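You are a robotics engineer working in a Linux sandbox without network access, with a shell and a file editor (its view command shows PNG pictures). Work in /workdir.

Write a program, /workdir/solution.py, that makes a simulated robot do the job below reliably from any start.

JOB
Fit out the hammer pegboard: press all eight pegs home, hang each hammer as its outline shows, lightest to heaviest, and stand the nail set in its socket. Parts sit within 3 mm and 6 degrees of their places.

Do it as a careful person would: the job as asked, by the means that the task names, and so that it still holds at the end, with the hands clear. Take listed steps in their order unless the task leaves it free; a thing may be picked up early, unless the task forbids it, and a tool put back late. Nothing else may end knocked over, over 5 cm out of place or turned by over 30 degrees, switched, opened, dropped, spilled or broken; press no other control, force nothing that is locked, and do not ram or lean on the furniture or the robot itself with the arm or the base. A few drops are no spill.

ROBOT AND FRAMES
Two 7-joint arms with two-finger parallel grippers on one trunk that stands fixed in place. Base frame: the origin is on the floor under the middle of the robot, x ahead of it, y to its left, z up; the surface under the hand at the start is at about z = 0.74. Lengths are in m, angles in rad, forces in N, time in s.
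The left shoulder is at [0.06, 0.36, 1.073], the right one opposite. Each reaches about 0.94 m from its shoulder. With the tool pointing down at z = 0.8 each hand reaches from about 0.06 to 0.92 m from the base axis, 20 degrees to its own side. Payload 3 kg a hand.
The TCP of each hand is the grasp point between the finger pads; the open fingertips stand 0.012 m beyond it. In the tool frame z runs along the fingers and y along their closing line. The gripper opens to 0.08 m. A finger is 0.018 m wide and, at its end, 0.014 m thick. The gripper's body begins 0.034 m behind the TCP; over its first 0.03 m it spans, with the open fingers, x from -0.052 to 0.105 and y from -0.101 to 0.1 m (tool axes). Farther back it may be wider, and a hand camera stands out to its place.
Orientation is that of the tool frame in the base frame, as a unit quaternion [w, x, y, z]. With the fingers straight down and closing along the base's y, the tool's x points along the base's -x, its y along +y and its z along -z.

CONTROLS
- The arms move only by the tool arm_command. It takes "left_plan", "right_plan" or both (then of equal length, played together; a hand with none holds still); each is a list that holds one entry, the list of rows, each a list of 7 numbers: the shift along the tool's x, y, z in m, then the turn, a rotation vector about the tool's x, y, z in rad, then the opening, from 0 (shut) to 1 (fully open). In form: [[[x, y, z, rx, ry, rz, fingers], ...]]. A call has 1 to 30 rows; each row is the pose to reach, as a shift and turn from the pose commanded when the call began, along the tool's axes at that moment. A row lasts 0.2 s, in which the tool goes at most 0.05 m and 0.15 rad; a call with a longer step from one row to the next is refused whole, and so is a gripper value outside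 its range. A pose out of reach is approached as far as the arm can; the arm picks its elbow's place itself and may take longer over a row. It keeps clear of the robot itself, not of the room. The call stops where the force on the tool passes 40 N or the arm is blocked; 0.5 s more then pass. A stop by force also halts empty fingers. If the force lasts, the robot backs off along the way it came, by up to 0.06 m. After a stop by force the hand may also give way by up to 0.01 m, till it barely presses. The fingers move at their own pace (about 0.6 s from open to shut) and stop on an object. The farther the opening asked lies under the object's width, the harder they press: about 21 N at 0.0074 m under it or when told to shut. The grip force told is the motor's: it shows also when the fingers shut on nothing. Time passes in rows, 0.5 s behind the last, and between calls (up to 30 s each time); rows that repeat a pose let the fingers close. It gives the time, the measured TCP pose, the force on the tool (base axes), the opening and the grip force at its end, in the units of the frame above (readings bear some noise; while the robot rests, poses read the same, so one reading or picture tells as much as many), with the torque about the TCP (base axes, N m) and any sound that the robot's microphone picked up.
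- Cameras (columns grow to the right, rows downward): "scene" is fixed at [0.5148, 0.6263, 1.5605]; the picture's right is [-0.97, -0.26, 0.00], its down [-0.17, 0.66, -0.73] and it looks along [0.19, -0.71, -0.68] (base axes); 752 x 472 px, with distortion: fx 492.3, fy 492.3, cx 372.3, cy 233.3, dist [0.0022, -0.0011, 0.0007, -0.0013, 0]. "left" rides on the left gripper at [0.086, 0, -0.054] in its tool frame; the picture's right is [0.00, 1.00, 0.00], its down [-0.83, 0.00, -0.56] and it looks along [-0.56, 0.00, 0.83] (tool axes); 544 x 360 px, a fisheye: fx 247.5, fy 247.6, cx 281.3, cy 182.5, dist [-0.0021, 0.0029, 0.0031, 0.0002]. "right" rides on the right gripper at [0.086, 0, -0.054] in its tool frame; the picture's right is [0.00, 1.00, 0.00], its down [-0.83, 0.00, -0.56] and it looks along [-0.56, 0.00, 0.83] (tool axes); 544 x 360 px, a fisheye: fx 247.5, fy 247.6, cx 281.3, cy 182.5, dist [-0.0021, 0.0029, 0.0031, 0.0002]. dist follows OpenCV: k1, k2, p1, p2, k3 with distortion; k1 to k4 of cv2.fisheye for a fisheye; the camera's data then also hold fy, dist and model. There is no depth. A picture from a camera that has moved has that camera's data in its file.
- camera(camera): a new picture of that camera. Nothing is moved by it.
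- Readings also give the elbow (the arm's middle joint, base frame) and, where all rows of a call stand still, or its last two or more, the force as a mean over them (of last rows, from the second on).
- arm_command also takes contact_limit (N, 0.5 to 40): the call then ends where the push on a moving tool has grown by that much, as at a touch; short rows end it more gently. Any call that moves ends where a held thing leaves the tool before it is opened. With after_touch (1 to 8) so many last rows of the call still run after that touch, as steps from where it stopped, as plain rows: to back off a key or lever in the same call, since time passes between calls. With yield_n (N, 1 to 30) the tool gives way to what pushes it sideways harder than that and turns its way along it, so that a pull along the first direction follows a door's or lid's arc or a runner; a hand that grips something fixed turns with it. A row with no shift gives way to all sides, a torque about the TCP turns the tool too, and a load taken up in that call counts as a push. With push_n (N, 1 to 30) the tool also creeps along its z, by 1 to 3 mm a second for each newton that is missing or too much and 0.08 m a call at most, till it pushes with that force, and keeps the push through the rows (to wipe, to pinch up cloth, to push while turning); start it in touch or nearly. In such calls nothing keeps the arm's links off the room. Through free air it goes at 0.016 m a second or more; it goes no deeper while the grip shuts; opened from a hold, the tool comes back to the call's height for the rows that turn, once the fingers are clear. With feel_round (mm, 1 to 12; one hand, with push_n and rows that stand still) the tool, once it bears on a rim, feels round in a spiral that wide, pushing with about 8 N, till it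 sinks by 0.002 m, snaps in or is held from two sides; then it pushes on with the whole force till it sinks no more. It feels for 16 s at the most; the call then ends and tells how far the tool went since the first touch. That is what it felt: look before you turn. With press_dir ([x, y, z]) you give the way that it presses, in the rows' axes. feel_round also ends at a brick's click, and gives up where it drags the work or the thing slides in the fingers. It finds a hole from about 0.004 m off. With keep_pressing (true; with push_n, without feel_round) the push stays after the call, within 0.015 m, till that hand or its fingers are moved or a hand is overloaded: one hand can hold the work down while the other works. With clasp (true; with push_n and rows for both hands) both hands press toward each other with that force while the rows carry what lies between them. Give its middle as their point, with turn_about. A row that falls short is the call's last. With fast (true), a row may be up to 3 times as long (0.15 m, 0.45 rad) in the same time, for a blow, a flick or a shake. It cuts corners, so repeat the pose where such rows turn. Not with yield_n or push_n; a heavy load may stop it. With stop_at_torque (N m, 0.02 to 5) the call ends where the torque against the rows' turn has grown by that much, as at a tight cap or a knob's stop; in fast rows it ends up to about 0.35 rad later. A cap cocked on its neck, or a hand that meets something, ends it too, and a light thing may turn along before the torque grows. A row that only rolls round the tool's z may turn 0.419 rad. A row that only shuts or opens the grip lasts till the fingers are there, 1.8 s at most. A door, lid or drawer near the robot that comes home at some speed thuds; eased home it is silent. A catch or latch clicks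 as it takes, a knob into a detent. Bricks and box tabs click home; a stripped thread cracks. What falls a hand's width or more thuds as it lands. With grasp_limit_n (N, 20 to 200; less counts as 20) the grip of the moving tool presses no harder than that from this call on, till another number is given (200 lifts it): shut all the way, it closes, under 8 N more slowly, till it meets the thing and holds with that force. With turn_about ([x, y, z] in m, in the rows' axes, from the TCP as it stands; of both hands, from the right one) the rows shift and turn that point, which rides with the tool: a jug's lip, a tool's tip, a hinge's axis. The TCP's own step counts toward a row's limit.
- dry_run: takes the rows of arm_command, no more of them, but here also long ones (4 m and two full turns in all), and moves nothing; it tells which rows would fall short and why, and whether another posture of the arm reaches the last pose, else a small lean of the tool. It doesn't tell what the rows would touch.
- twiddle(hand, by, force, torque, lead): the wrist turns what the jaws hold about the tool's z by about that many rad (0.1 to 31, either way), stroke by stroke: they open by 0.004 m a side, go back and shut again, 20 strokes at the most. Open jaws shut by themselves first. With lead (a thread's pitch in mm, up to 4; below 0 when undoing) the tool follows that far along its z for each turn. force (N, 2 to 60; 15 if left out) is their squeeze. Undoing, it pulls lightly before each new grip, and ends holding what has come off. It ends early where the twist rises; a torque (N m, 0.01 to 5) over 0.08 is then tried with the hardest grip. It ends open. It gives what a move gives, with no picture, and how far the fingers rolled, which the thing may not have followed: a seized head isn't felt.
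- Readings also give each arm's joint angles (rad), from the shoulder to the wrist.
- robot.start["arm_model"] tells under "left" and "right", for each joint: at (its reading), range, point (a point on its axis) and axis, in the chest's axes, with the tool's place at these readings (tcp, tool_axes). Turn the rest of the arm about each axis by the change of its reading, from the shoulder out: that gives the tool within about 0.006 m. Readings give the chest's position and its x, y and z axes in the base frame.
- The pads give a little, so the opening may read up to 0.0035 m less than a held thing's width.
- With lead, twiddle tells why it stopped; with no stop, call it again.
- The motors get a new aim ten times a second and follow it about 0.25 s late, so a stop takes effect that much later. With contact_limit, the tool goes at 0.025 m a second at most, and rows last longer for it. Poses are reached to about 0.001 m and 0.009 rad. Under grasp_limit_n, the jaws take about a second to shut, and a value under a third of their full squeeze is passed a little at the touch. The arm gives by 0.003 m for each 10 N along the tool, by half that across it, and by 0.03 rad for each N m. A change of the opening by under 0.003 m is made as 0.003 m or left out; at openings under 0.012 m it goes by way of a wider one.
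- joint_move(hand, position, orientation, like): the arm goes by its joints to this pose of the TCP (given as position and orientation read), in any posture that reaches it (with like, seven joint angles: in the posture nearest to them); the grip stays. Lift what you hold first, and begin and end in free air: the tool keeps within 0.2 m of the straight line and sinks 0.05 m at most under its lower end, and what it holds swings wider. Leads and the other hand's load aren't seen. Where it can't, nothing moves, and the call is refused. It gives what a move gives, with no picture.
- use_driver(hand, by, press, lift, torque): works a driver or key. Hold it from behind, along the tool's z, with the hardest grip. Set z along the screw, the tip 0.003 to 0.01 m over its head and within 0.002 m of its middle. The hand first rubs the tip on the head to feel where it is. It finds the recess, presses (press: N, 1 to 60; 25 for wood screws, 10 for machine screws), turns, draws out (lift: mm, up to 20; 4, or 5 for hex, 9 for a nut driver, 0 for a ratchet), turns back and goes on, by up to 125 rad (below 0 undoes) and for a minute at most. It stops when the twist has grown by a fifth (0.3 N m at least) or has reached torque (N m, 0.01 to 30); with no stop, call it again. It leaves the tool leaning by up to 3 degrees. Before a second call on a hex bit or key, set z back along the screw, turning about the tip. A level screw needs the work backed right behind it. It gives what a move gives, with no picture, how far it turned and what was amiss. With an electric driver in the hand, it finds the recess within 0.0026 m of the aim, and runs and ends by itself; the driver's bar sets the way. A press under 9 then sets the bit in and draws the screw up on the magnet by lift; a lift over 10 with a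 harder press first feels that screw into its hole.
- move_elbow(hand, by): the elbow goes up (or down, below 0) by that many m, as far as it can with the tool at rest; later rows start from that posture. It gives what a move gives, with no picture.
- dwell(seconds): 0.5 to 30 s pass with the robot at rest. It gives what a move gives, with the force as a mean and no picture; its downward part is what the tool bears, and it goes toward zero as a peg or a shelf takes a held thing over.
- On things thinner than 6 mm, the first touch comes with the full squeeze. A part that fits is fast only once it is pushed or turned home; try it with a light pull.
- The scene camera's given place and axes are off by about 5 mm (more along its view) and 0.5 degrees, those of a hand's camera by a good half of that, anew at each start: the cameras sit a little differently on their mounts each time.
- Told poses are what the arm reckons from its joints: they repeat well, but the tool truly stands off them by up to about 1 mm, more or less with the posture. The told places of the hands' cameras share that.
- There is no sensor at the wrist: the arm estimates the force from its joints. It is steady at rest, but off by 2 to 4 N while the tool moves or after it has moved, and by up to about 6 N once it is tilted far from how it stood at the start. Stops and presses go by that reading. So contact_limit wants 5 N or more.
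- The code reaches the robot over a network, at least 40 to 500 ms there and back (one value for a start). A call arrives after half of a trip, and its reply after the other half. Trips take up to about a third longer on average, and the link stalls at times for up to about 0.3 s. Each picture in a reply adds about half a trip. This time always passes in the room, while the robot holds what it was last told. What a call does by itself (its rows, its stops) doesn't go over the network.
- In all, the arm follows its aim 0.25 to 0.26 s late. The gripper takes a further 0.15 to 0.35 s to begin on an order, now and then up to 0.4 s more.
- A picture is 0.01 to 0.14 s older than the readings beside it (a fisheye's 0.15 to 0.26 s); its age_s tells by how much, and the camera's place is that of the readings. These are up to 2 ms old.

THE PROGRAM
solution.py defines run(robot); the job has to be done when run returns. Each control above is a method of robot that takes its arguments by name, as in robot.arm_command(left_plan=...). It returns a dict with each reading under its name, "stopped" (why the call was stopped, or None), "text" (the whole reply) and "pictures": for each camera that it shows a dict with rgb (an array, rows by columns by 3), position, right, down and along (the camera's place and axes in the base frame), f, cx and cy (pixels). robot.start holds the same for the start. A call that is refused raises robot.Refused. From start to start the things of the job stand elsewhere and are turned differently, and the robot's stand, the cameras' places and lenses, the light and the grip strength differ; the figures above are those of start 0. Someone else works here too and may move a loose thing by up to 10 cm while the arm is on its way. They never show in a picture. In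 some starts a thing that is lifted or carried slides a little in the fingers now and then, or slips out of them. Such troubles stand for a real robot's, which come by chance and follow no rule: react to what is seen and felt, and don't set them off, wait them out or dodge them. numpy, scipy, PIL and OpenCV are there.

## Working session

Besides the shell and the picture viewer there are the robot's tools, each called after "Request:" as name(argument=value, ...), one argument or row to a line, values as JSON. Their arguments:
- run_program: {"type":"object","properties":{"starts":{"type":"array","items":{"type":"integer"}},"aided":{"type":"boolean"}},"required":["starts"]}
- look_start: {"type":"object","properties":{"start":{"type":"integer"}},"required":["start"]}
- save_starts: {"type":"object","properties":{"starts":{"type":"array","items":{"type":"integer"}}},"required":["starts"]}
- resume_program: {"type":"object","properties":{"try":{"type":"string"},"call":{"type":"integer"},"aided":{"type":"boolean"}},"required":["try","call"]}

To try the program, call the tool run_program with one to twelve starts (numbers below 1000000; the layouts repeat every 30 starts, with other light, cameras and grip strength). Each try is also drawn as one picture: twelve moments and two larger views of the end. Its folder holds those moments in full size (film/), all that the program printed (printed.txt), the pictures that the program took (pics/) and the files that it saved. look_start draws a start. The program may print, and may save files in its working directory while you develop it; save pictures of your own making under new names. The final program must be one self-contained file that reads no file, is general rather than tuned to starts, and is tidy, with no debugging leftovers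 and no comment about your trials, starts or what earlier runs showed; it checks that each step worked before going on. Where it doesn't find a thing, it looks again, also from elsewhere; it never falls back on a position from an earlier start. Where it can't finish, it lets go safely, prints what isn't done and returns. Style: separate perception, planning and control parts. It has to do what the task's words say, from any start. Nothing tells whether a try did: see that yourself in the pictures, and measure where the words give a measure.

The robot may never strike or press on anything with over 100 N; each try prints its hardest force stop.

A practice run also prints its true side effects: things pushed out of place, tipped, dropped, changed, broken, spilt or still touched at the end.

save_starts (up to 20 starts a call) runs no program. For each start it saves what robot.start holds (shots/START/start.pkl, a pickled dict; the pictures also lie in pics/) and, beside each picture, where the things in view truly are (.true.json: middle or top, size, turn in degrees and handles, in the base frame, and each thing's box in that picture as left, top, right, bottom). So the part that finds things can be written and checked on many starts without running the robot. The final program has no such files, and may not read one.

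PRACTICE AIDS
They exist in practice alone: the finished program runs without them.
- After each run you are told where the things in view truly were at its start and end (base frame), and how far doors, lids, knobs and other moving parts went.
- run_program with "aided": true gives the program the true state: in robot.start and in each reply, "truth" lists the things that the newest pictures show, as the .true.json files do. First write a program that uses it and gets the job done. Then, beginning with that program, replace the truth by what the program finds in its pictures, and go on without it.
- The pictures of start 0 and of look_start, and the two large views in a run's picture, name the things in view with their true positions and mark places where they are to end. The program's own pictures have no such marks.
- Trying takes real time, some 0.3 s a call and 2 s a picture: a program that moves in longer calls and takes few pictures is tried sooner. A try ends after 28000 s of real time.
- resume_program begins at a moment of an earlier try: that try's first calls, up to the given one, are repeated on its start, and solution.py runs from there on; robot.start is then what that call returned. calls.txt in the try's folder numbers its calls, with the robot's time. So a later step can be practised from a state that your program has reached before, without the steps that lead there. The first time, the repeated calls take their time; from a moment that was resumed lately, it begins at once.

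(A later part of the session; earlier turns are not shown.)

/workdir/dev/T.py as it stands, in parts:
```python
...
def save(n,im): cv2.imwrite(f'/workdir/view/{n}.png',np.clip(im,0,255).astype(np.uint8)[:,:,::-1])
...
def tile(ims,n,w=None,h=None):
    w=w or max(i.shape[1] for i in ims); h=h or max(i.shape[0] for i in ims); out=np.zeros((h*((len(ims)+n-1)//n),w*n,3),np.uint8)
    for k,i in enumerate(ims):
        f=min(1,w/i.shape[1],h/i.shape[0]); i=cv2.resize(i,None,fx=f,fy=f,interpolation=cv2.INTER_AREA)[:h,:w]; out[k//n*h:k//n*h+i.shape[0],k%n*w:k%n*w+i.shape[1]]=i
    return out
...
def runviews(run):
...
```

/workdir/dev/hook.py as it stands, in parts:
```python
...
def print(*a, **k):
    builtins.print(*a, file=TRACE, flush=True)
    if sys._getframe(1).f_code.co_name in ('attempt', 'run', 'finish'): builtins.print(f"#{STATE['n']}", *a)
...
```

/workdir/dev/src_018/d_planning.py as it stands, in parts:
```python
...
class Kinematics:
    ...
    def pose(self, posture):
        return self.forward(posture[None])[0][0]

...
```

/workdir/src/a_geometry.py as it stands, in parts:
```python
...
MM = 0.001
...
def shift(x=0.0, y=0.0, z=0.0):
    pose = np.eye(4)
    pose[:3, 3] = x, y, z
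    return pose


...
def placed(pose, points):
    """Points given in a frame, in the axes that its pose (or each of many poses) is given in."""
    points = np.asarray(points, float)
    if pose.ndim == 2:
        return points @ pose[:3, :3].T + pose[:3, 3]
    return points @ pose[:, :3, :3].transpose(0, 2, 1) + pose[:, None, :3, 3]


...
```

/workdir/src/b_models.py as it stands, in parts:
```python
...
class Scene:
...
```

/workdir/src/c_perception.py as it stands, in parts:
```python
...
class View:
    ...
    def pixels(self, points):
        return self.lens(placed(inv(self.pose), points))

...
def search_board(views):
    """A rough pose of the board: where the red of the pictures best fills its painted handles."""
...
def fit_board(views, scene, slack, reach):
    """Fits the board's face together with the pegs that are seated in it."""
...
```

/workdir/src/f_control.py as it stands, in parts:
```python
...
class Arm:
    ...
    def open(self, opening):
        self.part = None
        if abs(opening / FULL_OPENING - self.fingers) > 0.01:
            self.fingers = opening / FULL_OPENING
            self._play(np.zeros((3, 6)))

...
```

```bash
cd /workdir && cat src/g_job.py; cat dev/hook.py dev/mk.sh
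```

```text
# ======================================================================================
# The job
# ======================================================================================

class Job:
    TRIES = 7
    OUTLOOKS = [(-0.1, 0.14, 0.3), (-0.1, -0.14, 0.3), (-0.2, 0.25, 0.22), (-0.2, -0.36, 0.22), (-0.15, 0, 0.2),
                (-0.08, 0.25, 0.2), (-0.08, -0.3, 0.2), (-0.27, 0.08, 0.18), (-0.27, -0.15, 0.18), (-0.15, -0.5, 0.3)]

    def __init__(self, robot):
        self.arms = [Arm(robot, side) for side in ("left", "right")]
        self.rests = {arm: rest_posture(arm.kinematics, arm.posture) for arm in self.arms}
        self.pegs = [Part(PEG) for _ in PEG_HOMES]
        self.hammers, self.nail_set = [Part(kind) for kind in HAMMERS], Part(NAIL_SET)
        self.tools = self.hammers + [self.nail_set]
        self.scene = Scene(None, self.pegs + self.tools)
        self.outlooks = cycle(self.OUTLOOKS)

    def run(self):
        if not self.attempt("finding the board", self.find_board):
            print("Not done: the board was not found, so nothing was moved.")
            return
        self.attempt("finding the parts", self.find_parts)
        for _ in range(2):
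            for title, action, target in self.open_steps():
                self.attempt(title, action, target)
            self.attempt("last look", self.inspect)
            if not self.open_steps():
                break
        for arm in self.arms:
            self.attempt("clearing the hands", self.retire, arm)
        undone = [title for title, _, _ in self.open_steps()]
        print(f"Not done: {', '.join(undone)}." if undone else "Done: the pegs, the hammers and the nail set are home.")

    def open_steps(self):
        """What is still to do, in its order. The row of pegs ends at the side that the arms reach best."""
        holes = list(enumerate(PEG_HOMES, 1))[::-1 if self.scene.board[1, 3] > 0 else 1]
        steps = [(f"peg {number} from the left", self.press_peg, home) for number, home in holes
                 if not any(peg.done and peg.home is home for peg in self.pegs)]
        steps += [(part.kind.name, self.hang, part) for part in self.hammers if not part.done]
        return steps + [(NAIL_SET.name, self.stand, self.nail_set)] * (not self.nail_set.done)

    def attempt(self, title, action, *arguments):
        """Tries a step till it works, backing out after each setback; tells whether it did."""
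        for _ in range(self.TRIES):
            try:
                for arm in self.arms:
                    arm.leave()
                action(*arguments)
                return True
            except Setback as setback:
                print(f"{title}: {setback}")
        return False

    # ---- Looking

    def find_board(self):
        views = [arm.look() for arm in self.arms]
        self.scene.board = search_board(views)
        fit = fit_board(views, self.scene, 0.012, 10)
        if fit.support < SEEN:
            for arm in self.arms:
                arm.leave(shift(-0.02, 0, 0.015) @ arm.aim @ turn(y=-0.05))
            raise Setback("it doesn't show from here")
        self.set_board(fit.pose)
        self.update(views, self.tools)

    def find_parts(self):
        views = [view for outlook in self.OUTLOOKS[:2] for view in self.look_at(*outlook)]
        fit = fit_board(views, self.scene, 0.005, 8)
        if fit.support >= SEEN:
            self.set_board(fit.pose)
        self.update(views, self.tools)

    def set_board(self, pose):
        """Stands the board on the table, and takes the pegs to be in their rack till a near look tells otherwise."""
        self.scene.board = shift(z=TABLE_HEIGHT - pose[2, 3]) @ pose
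        for peg, place in zip(self.pegs, RACK_PLACES):
            peg.pose = self.scene.board @ place

    def look_at(self, x, y, span, z=0.04):
        """A list with a hand's view of a point of the board's frame, empty if no hand gets there."""
        target = placed(self.scene.board, (x, y, z))
        for arm in self.arms[::1 if y > 0 else -1]:
            passage = self.planner(arm).best(looking_passages(target, self.scene.board, span))
            if passage:
                self.travel(arm, passage)
                return [arm.look()]
        return []

    def update(self, views, wanted):
        """Renews the poses of the wanted parts and of the loose tools near by: about where they were, else anywhere.

        A wanted part that should show and doesn't is lost; another stays an obstacle till it is seen elsewhere.
        """
        doubtful = {}
        for part in dict.fromkeys([*wanted, *self.loose(self.tools)]) if views else ():
            if part.pose is None:
                doubtful[part] = UNSEEN
            elif part in wanted or any(view.range_to(part.shape, part.pose) < NEAR for view in views):
                fit = fit_resting(views, self.scene, part, part.pose)
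                if fit.visible < (0.2 if part in wanted else 0.5):
                    continue
                if fit.support > SURE:
                    part.pose = fit.pose
                else:
                    doubtful[part] = fit
        for part, there in doubtful.items():
            elsewhere = search_resting(views, self.scene, part)
            if elsewhere.support >= max(SEEN, there.support + (0.1 if part in wanted else 0.25)):
                part.pose = elsewhere.pose
            elif part in wanted:
                part.pose = there.pose if there.support >= SEEN else None

    def loose(self, parts):
        return [part for part in parts if part.home is None and all(arm.part is not part for arm in self.arms)]

    def look_around(self, wanted):
        """Looks over the bench from one place after another till none of these parts is lost."""
        for count in range(len(self.OUTLOOKS)):
            lost = [part for part in wanted if part.pose is None]
            if lost and (count < 2 or lost == wanted):
                self.update(self.look_at(*next(self.outlooks)), lost)

    def look_closely(self, part):
        x, y, _ = placed(inv(self.scene.board) @ part.pose, (0, 0, -part.kind.length / 2))
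        self.update(self.look_at(x, y, 0.2), [part])

    def renew_grasp(self, arm):
        """Looks how the held part sits in the hand; gives the view with that part masked, or None if it can't tell."""
        view, part = arm.look(), arm.part
        fit = fit_held(view, arm.pose, part.kind, arm.grasp)
        if fit.support < SEEN:
            return None
        arm.grasp = inv(fit.pose) @ arm.pose
        view.fingers |= view.cover(part.shape, fit.pose, 4)
        return view

    def board_in(self, view):
        """The board as a hand's camera has it, which cancels what that camera is off by."""
        fit = fit_board([view], self.scene, 0.003, 8)
        if fit.support < SEEN:
            raise Setback("the board doesn't show as it should")
        return fit.pose

    def judge(self, view, part, board, leeway):
        """Notes how a part that was put at home sits there, or that it is gone."""
        fit = fit_placed(view, self.scene, part, board @ part.home)
        if fit.visible < 0.15:
            return
        if fit.support < SEEN * 0.8:
            part.lose()
            return
        part.pose = self.scene.board @ inv(board) @ fit.pose
        part.done = misplacement(part.kind, board @ part.home, fit.pose) < leeway

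    def inspect(self):
        """Looks whether all that was put at home is still there."""
        self.put_down()
        for side in (1, -1):
            for view, part in product(self.look_at(-0.03, 0.13 * side, 0.27, 0.24), self.tools):
                if part.home is not None and part.home[1, 3] * side > 0:
                    self.judge(view, part, self.board_in(view), 2)

    # ---- Getting about

    def other(self, arm):
        return self.arms[arm is self.arms[0]]

    def planner(self, arm, other_parked=True):
        room, other = Room(self.scene), self.other(arm)
        room.add_arm(other.kinematics, self.rests[other] if other_parked else other.posture)
        return Planner(arm.kinematics, arm.posture, room)

    def planners(self):
        return {arm: self.planner(arm) for arm in self.arms}

    def go(self, arm, posture):
        stops = self.planner(arm, other_parked=False).route(posture, arm.points())
        if stops is None:
            raise Setback(f"no clear way for the {arm.side} arm")
        if distance(arm.pose, arm.kinematics.pose(stops[0])) > 0.01:
            arm.leave(arm.kinematics.pose(stops[0]))
        for stop in stops[1:]:
            arm.swing(stop)

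    def park(self, arm):
        if norm(arm.posture - self.rests[arm]) > 0.3:
            self.go(arm, self.rests[arm])

    def travel(self, arm, passage):
        """Takes an arm to the start of a passage, with the other one out of its way."""
        self.park(self.other(arm))
        self.go(arm, passage.posture)
        if distance(arm.pose, passage.poses[0]) > 0.005:
            arm.leave(passage.poses[0])

    def retire(self, arm):
        self.put_down()
        self.park(arm)

    # ---- Handling

    def grip(self, arm, passage):
        """Follows a passage till the fingers hold its part; gives the poses that are left of it."""
        part, expected = passage.part, passage.part.pose
        arm.open(passage.opening)
        self.travel(arm, passage)
        if part.home is None:
            self.update([arm.look()], [part])
        if part.pose is None:
            raise Setback("it is not where it was")
        passage = replace(passage, poses=[part.pose @ inv(expected) @ pose for pose in passage.poses])
        change = step_between(arm.aim, passage.poses[0])
        if norm(change[:3]) > 0.015 or norm(change[3:]) > 0.1 or self.planner(arm).gap(passage) < MM:
            raise Setback("things lie otherwise than they did")
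        hover, grip, *onward = passage.poses
        arm.glide(line(hover, grip, 2)[0])
        if arm.feel(grip) > 3 * MM:
            raise Setback("the fingers met something on their way")
        arm.shut()
        if not arm.holds(part.kind):
            arm.open(passage.opening)
            raise Setback("the fingers didn't close on it")
        part.lose()
        arm.part, arm.first_grasp, arm.grasp = part, passage.grasp, passage.grasp
        return onward

    def pick(self, arm, passage):
        arm.leave(*self.grip(arm, passage))

    def drag(self, arm, passage):
        arm.feel(self.grip(arm, passage)[-1], 0.004)
        passage.part.pose = arm.pose @ inv(passage.grasp)
        arm.open(passage.opening)
        arm.leave(backed(arm.aim))

    def lay(self, arm, places):
        """Lays the held part down at one of these poses, which come with their costs.

        If it has pivoted too far for the hand to lay it level, the top that it is set on turns it back.
        """
        part, board = arm.part, self.scene.board
        self.renew_grasp(arm)
        passage = self.planner(arm).best([laying_passage(part, pose, grasp, board, cost + extra) for pose, cost in places
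                                          for grasp, extra in ((arm.grasp, 0), (arm.first_grasp, 2))])
        if passage is None:
            raise Setback("no place to lay it down")
        self.travel(arm, passage)
        _, near, down, away = passage.poses
        arm.glide(near, 0.01)
        if arm.feel(down, 0.002) > 8 * MM and is_upright(passage.goal):
            arm.press(-board[:3, 2], 10, feel_round=4)
        part.pose = board @ passage.goal
        arm.open(passage.opening)
        arm.leave(away)

    def put_down(self):
        for arm in self.arms:
            if arm.part:
                racked = [(place, 0) for place in self.scene.free_rack_places() if arm.part.kind is PEG]
                self.lay(arm, racked + resting_poses(arm.part.kind, self.scene.board))

    def rearrange(self, part, home):
        """Lays a part where it can be fetched from, or at least drags it to where it can be picked."""
        planners, board = self.planners(), self.scene.board
        relay = plan_relay(planners, part, home, board)
        if relay:
            arm, pick, rest = relay
            self.pick(arm, pick)
            self.lay(arm, [(rest, 0)])
            return
        drag = best_choice(planners, dragging_passages(part, board))
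        if drag is None:
            self.look_closely(part)
            raise Setback("no grasp takes it home")
        self.drag(*drag)

    def take(self, parts, home):
        """Picks one of these like parts in a grasp that takes it home, and tells with which arm."""
        self.put_down()
        for _ in range(3):
            self.look_around(parts)
            found = [part for part in parts if part.pose is not None]
            if not found:
                raise Setback("it is nowhere to be seen")
            lying = [part for part in found if not is_upright(part.pose)]
            for group in [[part for part in found if part not in lying]] + [[part] for part in lying]:
                plan = group and plan_fetch(self.planners(), group, home, self.scene.board)
                if plan:
                    self.pick(*plan)
                    return plan[0]
            if lying:
                self.rearrange(lying[0], home)
        raise Setback("no grasp takes it home")

    def bring(self, parts, home):
        """Brings one of these parts before its home; gives the arm, the passage there and the board, as seen from near."""
        arm = next((arm for arm in self.arms if arm.part in parts), None) or self.take(parts, home)
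        passage = self.planner(arm).best(homing_passages(arm.part, home, arm.grasp, self.scene.board))
        if passage is None:
            self.put_down()
            raise Setback("no way home in that grasp")
        self.travel(arm, passage)
        arm.glide(passage.poses[1])
        view = self.renew_grasp(arm)
        if view is None:
            self.put_down()
            raise Setback("it didn't show in the hand as it should")
        board = self.board_in(view)
        if self.planner(arm).gap(homing_passage(arm.part, passage.goal, arm.grasp, self.scene.board)) < 0:
            raise Setback("it has slid in the fingers")
        return arm, homing_passage(arm.part, passage.goal, arm.grasp, board), board

    def release(self, arm, passage, home, board=None):
        """Lets go of a part at its home, draws back and looks how it sits; a part put there often is judged less strictly."""
        part = arm.part
        part.home, part.pose, part.placings = home, self.scene.board @ home, part.placings + 1
        arm.open(passage.opening)
        arm.leave(shift(*(passage.poses[-1] - passage.poses[-2])[:3, 3]) @ arm.aim)
        view = arm.look()
        leeway = 0.8 + 0.1 * part.placings if part.kind in HAMMERS else 1.5
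        self.judge(view, part, self.board_in(view) if board is None else board, leeway)
        if not part.done:
            raise Setback("it isn't at its place" if part.home is None else "it doesn't sit right")

    # ---- The steps

    def press_peg(self, home):
        begun = [peg for peg in self.pegs if peg.home is home]
        if begun:
            self.push_home(begun[0])
            return
        arm, passage, board = self.bring([peg for peg in self.pegs if peg.home is None], home)
        peg, inward = arm.part, board[:3, 0]

        def depth():
            return placed(inv(board) @ arm.pose @ inv(arm.grasp), (0, 0, -PEG.length))[0]

        arm.glide(moved(passage.poses[1], board, x=LOOK_GAP - 4 * MM))
        arm.feel(passage.poses[2], 0.002)
        for options in ({}, {"feel_round": 4}):
            if depth() < 4 * MM:
                arm.press(inward, 12, **options)
        if depth() < 4 * MM:
            raise Setback("it didn't find its hole")
        snapped = arm.snap_in(inward)
        if not snapped:
            self.renew_grasp(arm)
            if depth() < 7 * MM:
                raise Setback("it didn't go into its hole")
        self.release(arm, passage, home)
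        if not snapped:
            peg.done = False
            raise Setback("it didn't snap in")

    def push_home(self, peg):
        push = best_choice(self.planners(), pushing_passages(peg, self.scene.board))
        if push is None:
            raise Setback("no way to push it")
        arm, passage = push
        arm.shut()
        self.travel(arm, passage)
        arm.glide(passage.poses[1])
        arm.feel(passage.poses[2], 0.0015)
        peg.placings += 1
        snapped = arm.snap_in(self.scene.board[:3, 0])
        arm.leave()
        arm.open(opening_for(PEG) * 2)
        view = arm.look()
        self.judge(view, peg, self.board_in(view), 1.5 if snapped else 0.3 + 0.15 * peg.placings)
        if not peg.done:
            raise Setback("it still isn't home")

    def hang(self, part):
        pegs = [peg for peg in self.pegs if peg.done and abs(peg.home[1, 3] - part.kind.home[1, 3]) < 0.035]
        if len(pegs) < 2:
            return
        arm, passage, board = self.bring([part], part.kind.home)
        _, before, inside, over, home, _ = passage.poses
        arm.glide(before)
        if arm.feel(inside, 0.005) > 4 * MM:
            raise Setback("it met a peg on its way in")
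        arm.feel(over, 0.003, touch=7)
        arm.feel(home, 0.001, touch=5)
        self.release(arm, passage, part.kind.home, board)

    def stand(self, part):
        if part.home is not None:
            self.inspect()
            return
        arm, passage, board = self.bring([part], part.kind.home)
        _, _, over, home, _ = passage.poses
        arm.glide(over)
        if arm.feel(moved(home, board, z=-3 * MM), 0.003) > 12 * MM:
            raise Setback("it didn't go into its socket")
        self.release(arm, passage, part.kind.home, board)


def run(robot):
    Job(robot).run()


# ---------------- dev hook ----------------
import pickle, time, traceback
np.set_printoptions(precision=1, suppress=True, linewidth=200)
import builtins, sys
TRACE = open('trace.txt', 'w')
def print(*a, **k):
    builtins.print(*a, file=TRACE, flush=True)
    if sys._getframe(1).f_code.co_name in ('attempt', 'run', 'finish'): builtins.print(f"#{STATE['n']}", *a)
LOG = []; STATE = {'truth': None, 't': 0, 'job': None, 'n': 0}
class Spy:
    def __init__(s, r): s.r = r; s.start = r.start; s.Refused = r.Refused
    def __getattr__(s, name):
        def call(**kw):
            rep = getattr(s.r, name)(**kw); STATE['n'] += 1
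            if rep.get('truth') and name == 'camera': STATE['truth'] = rep['truth']
            STATE['t'] = rep.get('t', STATE['t'])
            LOG.append((name, kw, {k: v for k, v in rep.items() if k != 'arm_model'}))
            h = kw.get('hand') or ('left' if 'left_plan' in kw else 'right' if 'right_plan' in kw else None)
            snd = [l for l in rep.get('text', '').split('\n') if 'sound' in l or 'microph' in l or 'heard' in l]
            if h:
                x = {k: v for k, v in kw.items() if k in ('contact_limit', 'push_n', 'feel_round')}
                e = '' if name != 'joint_move' else ' dq %.2f' % np.abs(np.array(kw['like']) - rep[h + '_joint angles']).max()
                print(f"  #{STATE['n']} t={STATE['t']:.0f} {name[:5]} {h[0]} {np.array(rep[h+'_position'])*1000} F{rep[h+'_wrist_force']} o{rep[h+'_opening']*1000:.1f} {x or ''}{e} {(rep['stopped'] or '').split(';')[0].split('hand): ')[-1][:150]} {snd or ''}")
            elif snd: print('  sound', snd)
            return rep
        return call
def truth_pose(kind, near):
    key = {'walnut': 'peg', 'red': 'nail set'}.get(kind.badge, kind.badge)
    P = kind.shape.points; c = (P.min(0) + P.max(0)) / 2; mine = placed(near, c)
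    T = [t for t in STATE['truth'] or [] if key in t['name'] and 'board' not in t['name']]
    if not T: return ''
    t = min(T, key=lambda t: norm(np.array(t['centre']) - mine))
    return f"err {(mine - t['centre'])*1000} truth {np.array(t['centre'])*1000} yaw {t['yaw']} tilt {t['tilt']}"
def wrap(name, show):
    f = globals()[name]
    def g(*a, **k):
        t = time.process_time(); r = f(*a, **k); print(f'{name} {show(r, *a)} ({time.process_time()-t:.1f}s)'); return r
    globals()[name] = g
fs = lambda f: f's={f.support:.2f} v={f.visible:.2f}'
wrap('fit_board', lambda f, *a: f'{fs(f)} {f.pose[:3,3]*1000} yaw {np.degrees(f.pose[1,0]):.2f}')
wrap('search_resting', lambda f, v, sc, p: f'{p.kind.badge} {fs(f)} ' + (truth_pose(p.kind, f.pose) if f.pose is not None else ''))
wrap('fit_held', lambda f, v, tool, k, g: f'{k.badge} {fs(f)} moved {step_between(tool@inv(g)@shift(*g[:3,3]), f.pose@shift(*g[:3,3]))*[1e3,1e3,1e3,57.3,57.3,57.3]} {truth_pose(k, f.pose)}')
wrap('fit_placed', lambda f, v, sc, p, pose: f'{p.kind.badge} {fs(f)} off {step_between(pose, f.pose)*[1e3,1e3,1e3,57.3,57.3,57.3]} {truth_pose(p.kind, f.pose)}')
wrap('plan_fetch', lambda r, *a: r and f'{r[0].side} {r[1].part.kind.badge} cost {r[1].cost:.2f}')
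wrap('misplacement', lambda r, *a: f'{r:.2f}')
wrap('best_choice', lambda r, *a: r and f'{r[0].side} cost {r[1].cost:.2f}')
wrap('plan_relay', lambda r, *a: r and f'{r[0].side} cost {r[1].cost:.2f}')
_update = Job.update
def update(self, views, wanted=()):
    parts = list(dict.fromkeys([*wanted, *self.loose(self.tools)])); old = [p.pose for p in parts]; _update(self, views, wanted)
    print('seen', STATE.pop('fr', ''))
    for k, (part, o) in enumerate(zip(parts, old)):
        d = None if o is None or part.pose is None else step_between(o, part.pose)*[1e3,1e3,1e3,57.3,57.3,57.3]
        if k == 0 or d is None or abs(d).max() > 5: print('update', part.kind.badge, 'LOST' if part.pose is None else 'FOUND' if d is None else d, '' if part.pose is None else truth_pose(part.kind, part.pose))
Job.update = update
_gap = Planner.gap
def gap(self, p):
    g = _gap(self, p)
    if __import__('sys')._getframe(1).f_code.co_name != 'ranked': print(f'gap {g*1000:.1f}')
    return g
Planner.gap = gap
_fr = fit_resting
def fit_resting(views, scene, part, guess, **k):
    f = _fr(views, scene, part, guess, **k)
    if sys._getframe(1).f_code.co_name == 'update': STATE.setdefault('fr', []).append(f'{part.kind.badge[:2]} {f.support:.2f}/{f.visible:.2f}')
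    return f
_run = run
def run(robot):
    STATE['truth'] = robot.start.get('truth')
    try: _run(Spy(robot))
    except Exception: traceback.print_exc(file=__import__('sys').stdout)
    pickle.dump((robot.start, LOG), open('log.pkl', 'wb'))
    print('calls', STATE['n'], 't', STATE['t'], 'cpu', time.process_time())
#!/bin/sh
cd /workdir; cat src/[a-z]_*.py > solution.py
[ "$1" = final ] || cat dev/hook.py >> solution.py
python3 -m py_compile solution.py && wc -l solution.py
```

```bash
cd /workdir && dev/mk.sh && cp -r src dev/src_020 && ls; ls dev; ls tries 2>/dev/null | tail -30; cat dev/show.sh; cat dev/T.py; cat dev/v1.py
```

```text
1815 solution.py
__pycache__
dev
pics
runs
shots
solution.py
src
start0
view
T.py
ba1.py
ba2.py
ba3.pkl
ba3.py
ba4.pkl
ba4.py
ba5.py
ba6.py
base.py
boardcams.pkl
cam.py
ds.py
e1.py
e2.py
e3.py
e4.py
e5.py
e6.py
e7.py
e8.py
ev.py
ev1.py
ev2.py
ext1.py
ext2.py
ext3.py
fin.py
hook.py
kin.py
kinb.py
m1.py
m2.py
m3.py
m4.py
mk.sh
mkx.sh
mode
mont.py
p1.py
p2.py
p3.py
p4.py
p5.py
p6.py
p7.py
pp.py
prof.pkl
q1.py
q2.py
q3.py
q4.py
q5.py
q6.py
q7.py
r1.py
resume.py
s1.py
s2.py
s3.py
sb.sh
show.sh
src_013
src_014
src_015
src_018
src_020
startcams.pkl
sweep.py
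t1.py
t2.py
v1.py
v2.py
w1.pkl
w1.py
w2.py
w3.py
w4.py
x_cal.py
x_drop.py
x_press.py
#!/bin/sh
awk -v a=$2 -v b=$3 '/^  #/{n=substr($1,2)+0} n>=a&&n<=b' /workdir/runs/$1/trace.txt | cut -c1-${4:-190} | sed "s/  */ /g; s/{'contact_limit': \([0-9.]*\)}/CL\1/; s/the force on the tool changed by as much as was asked/TOUCH/; s/ dq 0.0.//" | uniq
import sys,pickle,json,glob,time
for f in sorted(glob.glob('/workdir/src/[a-z]_*.py')): exec(compile(open(f).read(),f,'exec'))
np.set_printoptions(precision=4,suppress=True,linewidth=200)
def start(s): return pickle.load(open(f'/workdir/shots/{s}/start.pkl','rb'))
def save(n,im): cv2.imwrite(f'/workdir/view/{n}.png',np.clip(im,0,255).astype(np.uint8)[:,:,::-1])
def toolpose(S,h):
    q=S[h+'_orientation']; T=shift(*S[h+'_position']); T[:3,:3]=Rotation.from_quat([q[1],q[2],q[3],q[0]]).as_matrix(); return T
MOUNT0=shift(0.0861,0,-0.0542); MOUNT0[:3,:3]=Rotation.from_matrix(np.array([[0,1,0],[-0.8268,0,-0.5625],[-0.5625,0,0.8268]]).T).as_matrix()
def truth(s):
    T={}
    for f in glob.glob(f'/workdir/shots/{s}/pics/*.true.json'):
        d=json.load(open(f)); d=d if isinstance(d,list) else d.get('things',d)
        for t in d: T.setdefault(t['name'],[]).append(t)
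    pegs=np.array([t['centre'] for t in T['hammer peg']]); T['board']=shift(pegs[:,0].min()+0.248,(pegs[:,1].min()+pegs[:,1].max())/2,0.74); return T
LYING=turn(y=np.pi/2)
def true_pose(kind,t):
    P=kind.shape.points; c=(P.min(0)+P.max(0))/2
    return shift(*t['centre'])@turn(z=np.radians(t['yaw']+90))@LYING@turn(y=np.radians(t['tilt']-90))@shift(*-c)
def overlay(view,items,box=None,k=3,gamma=0.8):
    if box is None:
        uv=np.vstack([view.pixels(placed(p,s.points)) for s,p in items]); box=np.r_[np.maximum(uv.min(0)-12,0),np.minimum(uv.max(0)+12,view.rgb.shape[1::-1])].astype(int)
    im=cv2.resize(view.rgb[box[1]:box[3],box[0]:box[2]],None,fx=k,fy=k,interpolation=cv2.INTER_CUBIC); im=np.ascontiguousarray(255*(np.clip(im,0,255)/255)**gamma).astype(np.uint8)
    for s,p in items:
        _,uv,n,_=silhouette(view,s,p)
        for u in (uv-box[:2]+0.5)*k-0.5: cv2.circle(im,tuple(np.int32(u*8)),6,(0,255,255),-1,cv2.LINE_AA,3)
    return im
def tile(ims,n,w=None,h=None):
    w=w or max(i.shape[1] for i in ims); h=h or max(i.shape[0] for i in ims); out=np.zeros((h*((len(ims)+n-1)//n),w*n,3),np.uint8)
    for k,i in enumerate(ims):
        f=min(1,w/i.shape[1],h/i.shape[0]); i=cv2.resize(i,None,fx=f,fy=f,interpolation=cv2.INTER_AREA)[:h,:w]; out[k//n*h:k//n*h+i.shape[0],k%n*w:k%n*w+i.shape[1]]=i
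    return out
def logviews(run,s):
    S=start(s); M={h:calibrate_mount(S['pictures'][h],MOUNT0) for h in('left','right')}
    out=[]
    for tag,h,p,R,tr in pickle.load(open(f'/workdir/runs/{run}/log.pkl','rb')):
        v=View(p,told_camera_pose(p)) if h=='scene' else hand_view(p,toolpose(R,h),M[h],R[h+'_opening'])
        v.tag,v.hand,v.read,v.truth=tag,h,R,tr; v.tool=None if h=='scene' else toolpose(R,h); out.append(v)
    return out
KINDS=dict(zip(['yellow','green','black','white','nail'],HAMMERS+[NAIL_SET]))
def ortho(v,frame,xr,yr,res,grid=0.01,gamma=0.8):
    # picture: columns along -y, rows along -x of the frame
    xs=np.arange(xr[1],xr[0],-res); ys=np.arange(yr[1],yr[0],-res); X,Y=np.meshgrid(xs,ys,indexing='ij'); P=placed(frame,np.stack([X,Y,0*X],-1))
    vs=v if isinstance(v,list) else [v]
    im=np.mean([cv2.remap(w.rgb,np.float32(w.pixels(P)),None,cv2.INTER_CUBIC) for w in vs],0); im=np.ascontiguousarray(255*(np.clip(im,0,255)/255)**gamma).astype(np.uint8)
    for t in np.arange(np.ceil(yr[0]/grid)*grid,yr[1],grid):
        u=int((yr[1]-t)/res); cv2.line(im,(u,0),(u,6),(0,0,255)); cv2.putText(im,f'{t*1000:.0f}',(u-10,16),0,0.33,(0,0,255))
    for t in np.arange(np.ceil(xr[0]/grid)*grid,xr[1],grid):
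        u=int((xr[1]-t)/res); cv2.line(im,(0,u),(6,u),(0,0,255)); cv2.putText(im,f'{t*1000:.0f}',(8,u+3),0,0.33,(0,0,255))
    return im
def runviews(run):
    import os
    S,L=pickle.load(open(glob.glob(f'/workdir/runs/{run}*/log.pkl')[0],'rb'))
    M={h:calibrate_mount(S['pictures'][h],inv(toolpose(S,h))@told_camera_pose(S['pictures'][h])) for h in('left','right')}
    out={}; R=S
    for i,(n,kw,r) in enumerate(L):
        if 'left_position' in r and n!='camera': R=r
        if n=='camera':
            h=kw['camera']; p=r['pictures'][h]
            v=View(p,told_camera_pose(p)) if h=='scene' else hand_view(p,toolpose(R,h),M[h],R[h+'_opening'])
            v.hand,v.read,v.truth=h,R,r.get('truth'); v.tool=None if h=='scene' else toolpose(R,h); out[i+1]=v
    return S,L,out
exec(open('/workdir/dev/T.py').read())
ims=[]
for run,a,b,n in [x.split(':') for x in sys.argv[1:]]:
    S,L,V=runviews(run)
    for k in [k for k in V if int(a)<=k<=int(b)][:int(n)]:
        im=np.ascontiguousarray(np.clip(255*(V[k].rgb/255)**0.8,0,255).astype(np.uint8)); cv2.putText(im,f'{run[9:]} {k} {V[k].hand}',(10,20),0,0.6,(255,0,0),2); ims.append(im)
save('a',tile(ims,3))
```

```bash
cd /workdir && ls runs | tail -20; cat runs/020_start16850/printed.txt | head -40; grep -n "black" runs/020_start16850/trace.txt | head -30
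```

```text
018_start6128
018_start7149
018_start8171
018_start9193
020_start13506
020_start14622
020_start15735
020_start16850
020_start17961
020_start19072
020_start20183
020_start21294
020_start22405
020_start23517
020_start24628
020_start25739
021_start21
021_start27
021_start6
021_start8
#356 12 oz straight claw hammer: things lie otherwise than they did
#364 12 oz straight claw hammer: no grasp takes it home
#372 12 oz straight claw hammer: things lie otherwise than they did
#380 12 oz straight claw hammer: no grasp takes it home
#388 12 oz straight claw hammer: things lie otherwise than they did
#396 12 oz straight claw hammer: no grasp takes it home
#404 12 oz straight claw hammer: things lie otherwise than they did
#476 12 oz straight claw hammer: things lie otherwise than they did
#484 12 oz straight claw hammer: no grasp takes it home
#492 12 oz straight claw hammer: things lie otherwise than they did
#500 12 oz straight claw hammer: no grasp takes it home
#508 12 oz straight claw hammer: things lie otherwise than they did
#516 12 oz straight claw hammer: no grasp takes it home
#524 12 oz straight claw hammer: things lie otherwise than they did
#539 Not done: 12 oz straight claw hammer.
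#539 calls 539 t 1027.6 cpu 92.183828937
4:search_resting black s=0.88 v=1.00  (5.1s)
10:update black FOUND 
385:update black [ 0.   1.1  1.   0.1 -0.  -0. ] 
393:fit_held black s=0.95 v=0.58 moved [ 0.6 -0.1 -0.6 -0.4  0.3  0.6]  (0.1s)
401:plan_fetch right black cost 0.78 (0.6s)
409:update black [ 1.6  2.6  1.2 -0.1  0.2 -8. ] 
421:update black [-1.4 -0.8 -0.1 -0.  -0.2  8. ] 
423:plan_fetch right black cost 0.78 (0.5s)
431:update black [ 1.4  0.4  0.1  0.2  0.4 -8.1] 
443:update black [-1.3 -0.5  0.  -0.2 -0.4  8.1] 
445:plan_fetch right black cost 0.78 (0.5s)
453:update black [ 1.6  0.5 -0.   0.1  0.3 -8.1] 
465:update black [-1.4 -1.1 -0.1  0.1 -0.3  8.1] 
467:plan_fetch right black cost 0.78 (0.8s)
475:update black [ 1.8  0.9  0.1  0.   0.4 -7.9] 
481:update black [-2.4  4.2 -0.6 -2.1 -0.5  7.9] 
557:plan_fetch right black cost 0.77 (0.6s)
564:update black [ 2.  -4.4  0.4  2.1  0.9 -8.1] 
576:update black [-1.9 -1.4 -0.   0.  -0.7  8.1] 
578:plan_fetch right black cost 0.78 (0.6s)
586:update black [ 1.9  1.  -0.  -0.1  0.6 -7.9] 
598:update black [-1.7 -1.   0.2  0.  -0.6  7.9] 
600:plan_fetch right black cost 0.78 (0.7s)
608:update black [ 1.6  0.9 -0.2 -0.   0.4 -7.9] 
620:update black [-1.4 -1.1  0.1  0.  -0.4  7.9] 
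622:plan_fetch right black cost 0.78 (0.6s)
630:update black [ 1.2  0.9 -0.3  0.1  0.3 -8.1] 
```

```bash
cd /workdir && export OMP_NUM_THREADS=1 && python3 dev/v1.py 020_start16850:325:365:6 && dev/show.sh 020_start16850 322 364 170
```

```text
 #322 t=620 arm_c l [895.9 71.7 976.3] F[2.6, 1.7, -4.7] o19.6 CL9.0 
 #323 t=623 arm_c l [895.2 71.3 960.1] F[2.1, 1.5, -3.8] o19.6 CL7 
 #324 t=624 arm_c l [895.6 71.3 957.5] F[1.4, 1.1, -4.5] o19.6 CL5 
 #325 t=626 arm_c l [895.6 71.3 957.5] F[1.6, 1.7, -1.5] o42.7 
 #326 t=629 arm_c l [810.6 71.4 957.5] F[2.6, 1.7, -2.4] o42.7 
fit_placed green s=0.99 v=0.70 off [ 1.6 0.3 -0.3 0.3 -0.4 2.2] (0.1s)
misplacement 0.49 (0.0s)
plan_fetch None (0.9s)
plan_relay left cost 0.52 (2.4s)
 #329 t=636 joint l [798.2 144.9 910.4] F[1.4, 1.2, -0.9] o42.7 
 #330 t=638 joint l [785.7 219.2 864.3] F[0.4, -0.3, -0.7] o42.7 
 #331 t=640 joint l [773.4 294.1 817.6] F[1.2, -1.2, -0.8] o42.7 
seen ['bl 0.92/0.79', 'wh 0.76/0.65']
update black [ 0. 1.1 1. 0.1 -0. -0. ] 
gap 5.5
 #334 t=642 arm_c l [791.5 297.2 787.7] F[0.4, 0.3, -1.3] o42.7 
 #335 t=647 arm_c l [808.6 298.9 757.3] F[1.0, 0.1, -1.5] o42.7 CL9.0 
 #336 t=649 arm_c l [808.6 299.1 757.3] F[1.0, 0.5, -1.5] o21.6 
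 #337 t=650 arm_c l [808.3 300. 766.9] F[0.8, -0.2, -6.7] o21.6 
 #338 t=652 arm_c l [807.9 299.7 776.3] F[0.1, 0.5, -7.7] o21.6 
 #339 t=654 arm_c l [808.6 299.4 836.6] F[1.5, -0.3, -5.8] o21.6 
fit_held black s=0.95 v=0.58 moved [ 0.6 -0.1 -0.6 -0.4 0.3 0.6] (0.1s)
 #342 t=657 joint l [754.5 155.5 876.2] F[0.5, 0.8, -5.7] o21.6 
 #343 t=658 joint l [759. 50.3 861.7] F[0.1, -0.1, -6.3] o21.6 
 #344 t=660 joint l [776.6 -14.3 837.2] F[0.6, 0.2, -6.4] o21.6 
 #345 t=661 arm_c l [776. -15.3 800.1] F[0.2, 1.0, -3.9] o21.6 
 #346 t=665 arm_c l [776.9 -14.9 777.3] F[-0.3, 0.1, -4.8] o21.6 CL9.0 
 #347 t=667 arm_c l [776.9 -14.9 777.3] F[0.0, 0.0, -0.9] o43.6 
 #348 t=670 arm_c l [741.5 -14.1 838.1] F[-1.0, -0.7, -2.2] o43.6 
plan_fetch right black cost 0.78 (0.6s)
 #349 t=672 joint l [611.4 157.9 959.7] F[0.7, -0.4, 0.0] o43.6 
 #350 t=674 joint l [ 480.4 328.7 1079.8] F[-0.4, -0.8, -1.8] o43.6 
 #351 t=676 joint l [ 349.3 499.7 1200.5] F[-1.2, -0.1, -2.0] o43.6 
 #352 t=678 joint r [ 496. -317.7 1065.7] F[0.9, -1.2, -2.9] o42.8 
 #353 t=679 joint r [ 625.7 -155.7 946.4] F[-0.6, 0.9, 1.2] o42.8 
 #354 t=681 joint r [738.6 -14.8 842.3] F[-1.5, -0.4, 0.6] o42.8 
seen ['bl 0.94/0.92', 'wh 0.93/0.85']
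update black [ 1.6 2.6 1.2 -0.1 0.2 -8. ] 
12 oz straight claw hammer: things lie otherwise than they did
plan_fetch None (0.6s)
plan_relay None (1.3s)
best_choice None (1.4s)
 #357 t=688 joint r [ 609.4 -176.7 961.7] F[-1.0, 2.0, -0.6] o42.8 
 #358 t=690 joint r [ 479.6 -338.4 1080.9] F[0.7, 0.9, -0.3] o42.8 
 #359 t=692 joint r [ 349.9 -500.3 1200.2] F[-1.8, 0.1, -2.5] o42.8 
 #360 t=694 joint l [ 475.3 306.6 1085.3] F[0.4, -0.7, -0.4] o43.6 
 #361 t=696 joint l [587.5 136.5 982.3] F[0.8, -2.3, -0.2] o43.6 
 #362 t=697 joint l [685.6 -12.3 892.3] F[0.6, -1.7, -0.8] o43.6 
seen ['bl 0.77/0.88', 'wh 0.84/1.00']
update black [-1.4 -0.8 -0.1 -0. -0.2 8. ] 
12 oz straight claw hammer: no grasp takes it home
plan_fetch right black cost 0.78 (0.5s)
```

View /workdir/view/a.png

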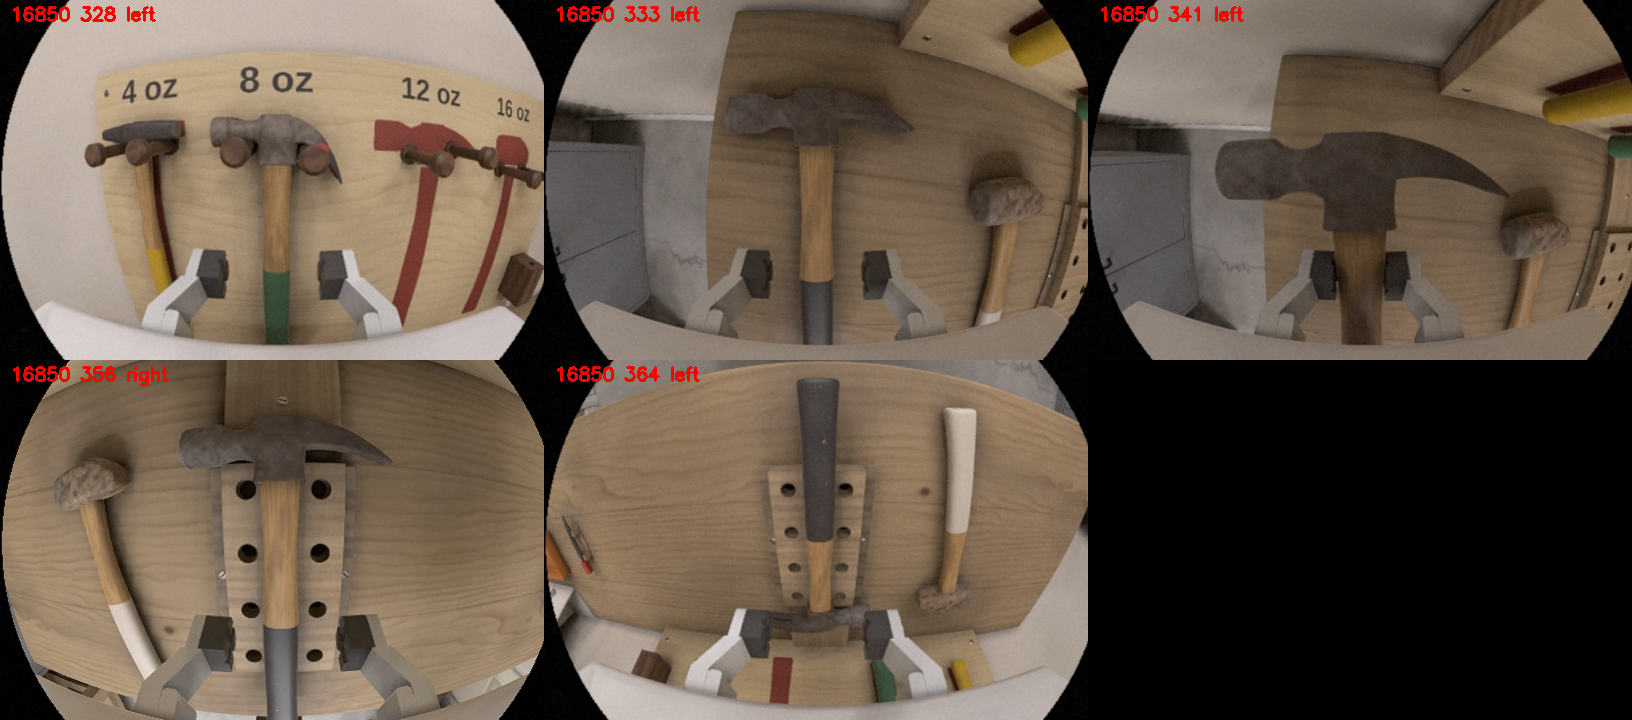

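```bash
cd /workdir && export OMP_NUM_THREADS=1 && cat > dev/z1.py <<'E'
exec(open('/workdir/dev/T.py').read())
S,L,V=runviews('020_start16850')
print(list(V)[:12])
sc=Scene(None,[]); vs=[V[k] for k in list(V)[:4]]
sc.board=search_board(vs[:2]); f=fit_board(vs,sc,0.012,10); B=shift(z=0.74-f.pose[2,3])@f.pose; print(B)
ims=[]
for k in list(V)[2:4]+[333,341,356]:
    v=V[k]; im=np.ascontiguousarray(np.clip(255*(v.rgb/255)**0.7,0,255).astype(np.uint8)); K=3
    im=cv2.resize(im,None,fx=K,fy=K,interpolation=cv2.INTER_CUBIC)
    P=[]
    for z,c in ((0,(0,0,255)),(12,(0,255,0)),(20,(255,0,0))):
        for y in (-40,40):
            for x in range(-130,1,10):
                u=(v.pixels(placed(B,np.array([x,y,z])*MM))+0.5)*K-0.5; P.append(u); cv2.circle(im,tuple(np.int32(u)),1,c,-1)
    P=np.array(P); lo=np.maximum(P.min(0)-60,0).astype(int); hi=(P.max(0)+60).astype(int); ims.append(im[lo[1]:hi[1],lo[0]:hi[0]])
save('a',tile(ims,3,540,480))
E
python3 dev/z1.py
```

```text
[2, 4, 8, 14, 22, 33, 41, 47, 58, 66, 72, 83]
[[ 1.      0.0007 -0.0002  0.9189]
 [-0.0007  1.      0.0005 -0.0153]
 [ 0.0002 -0.0005  1.      0.74  ]
 [ 0.      0.      0.      1.    ]]
```

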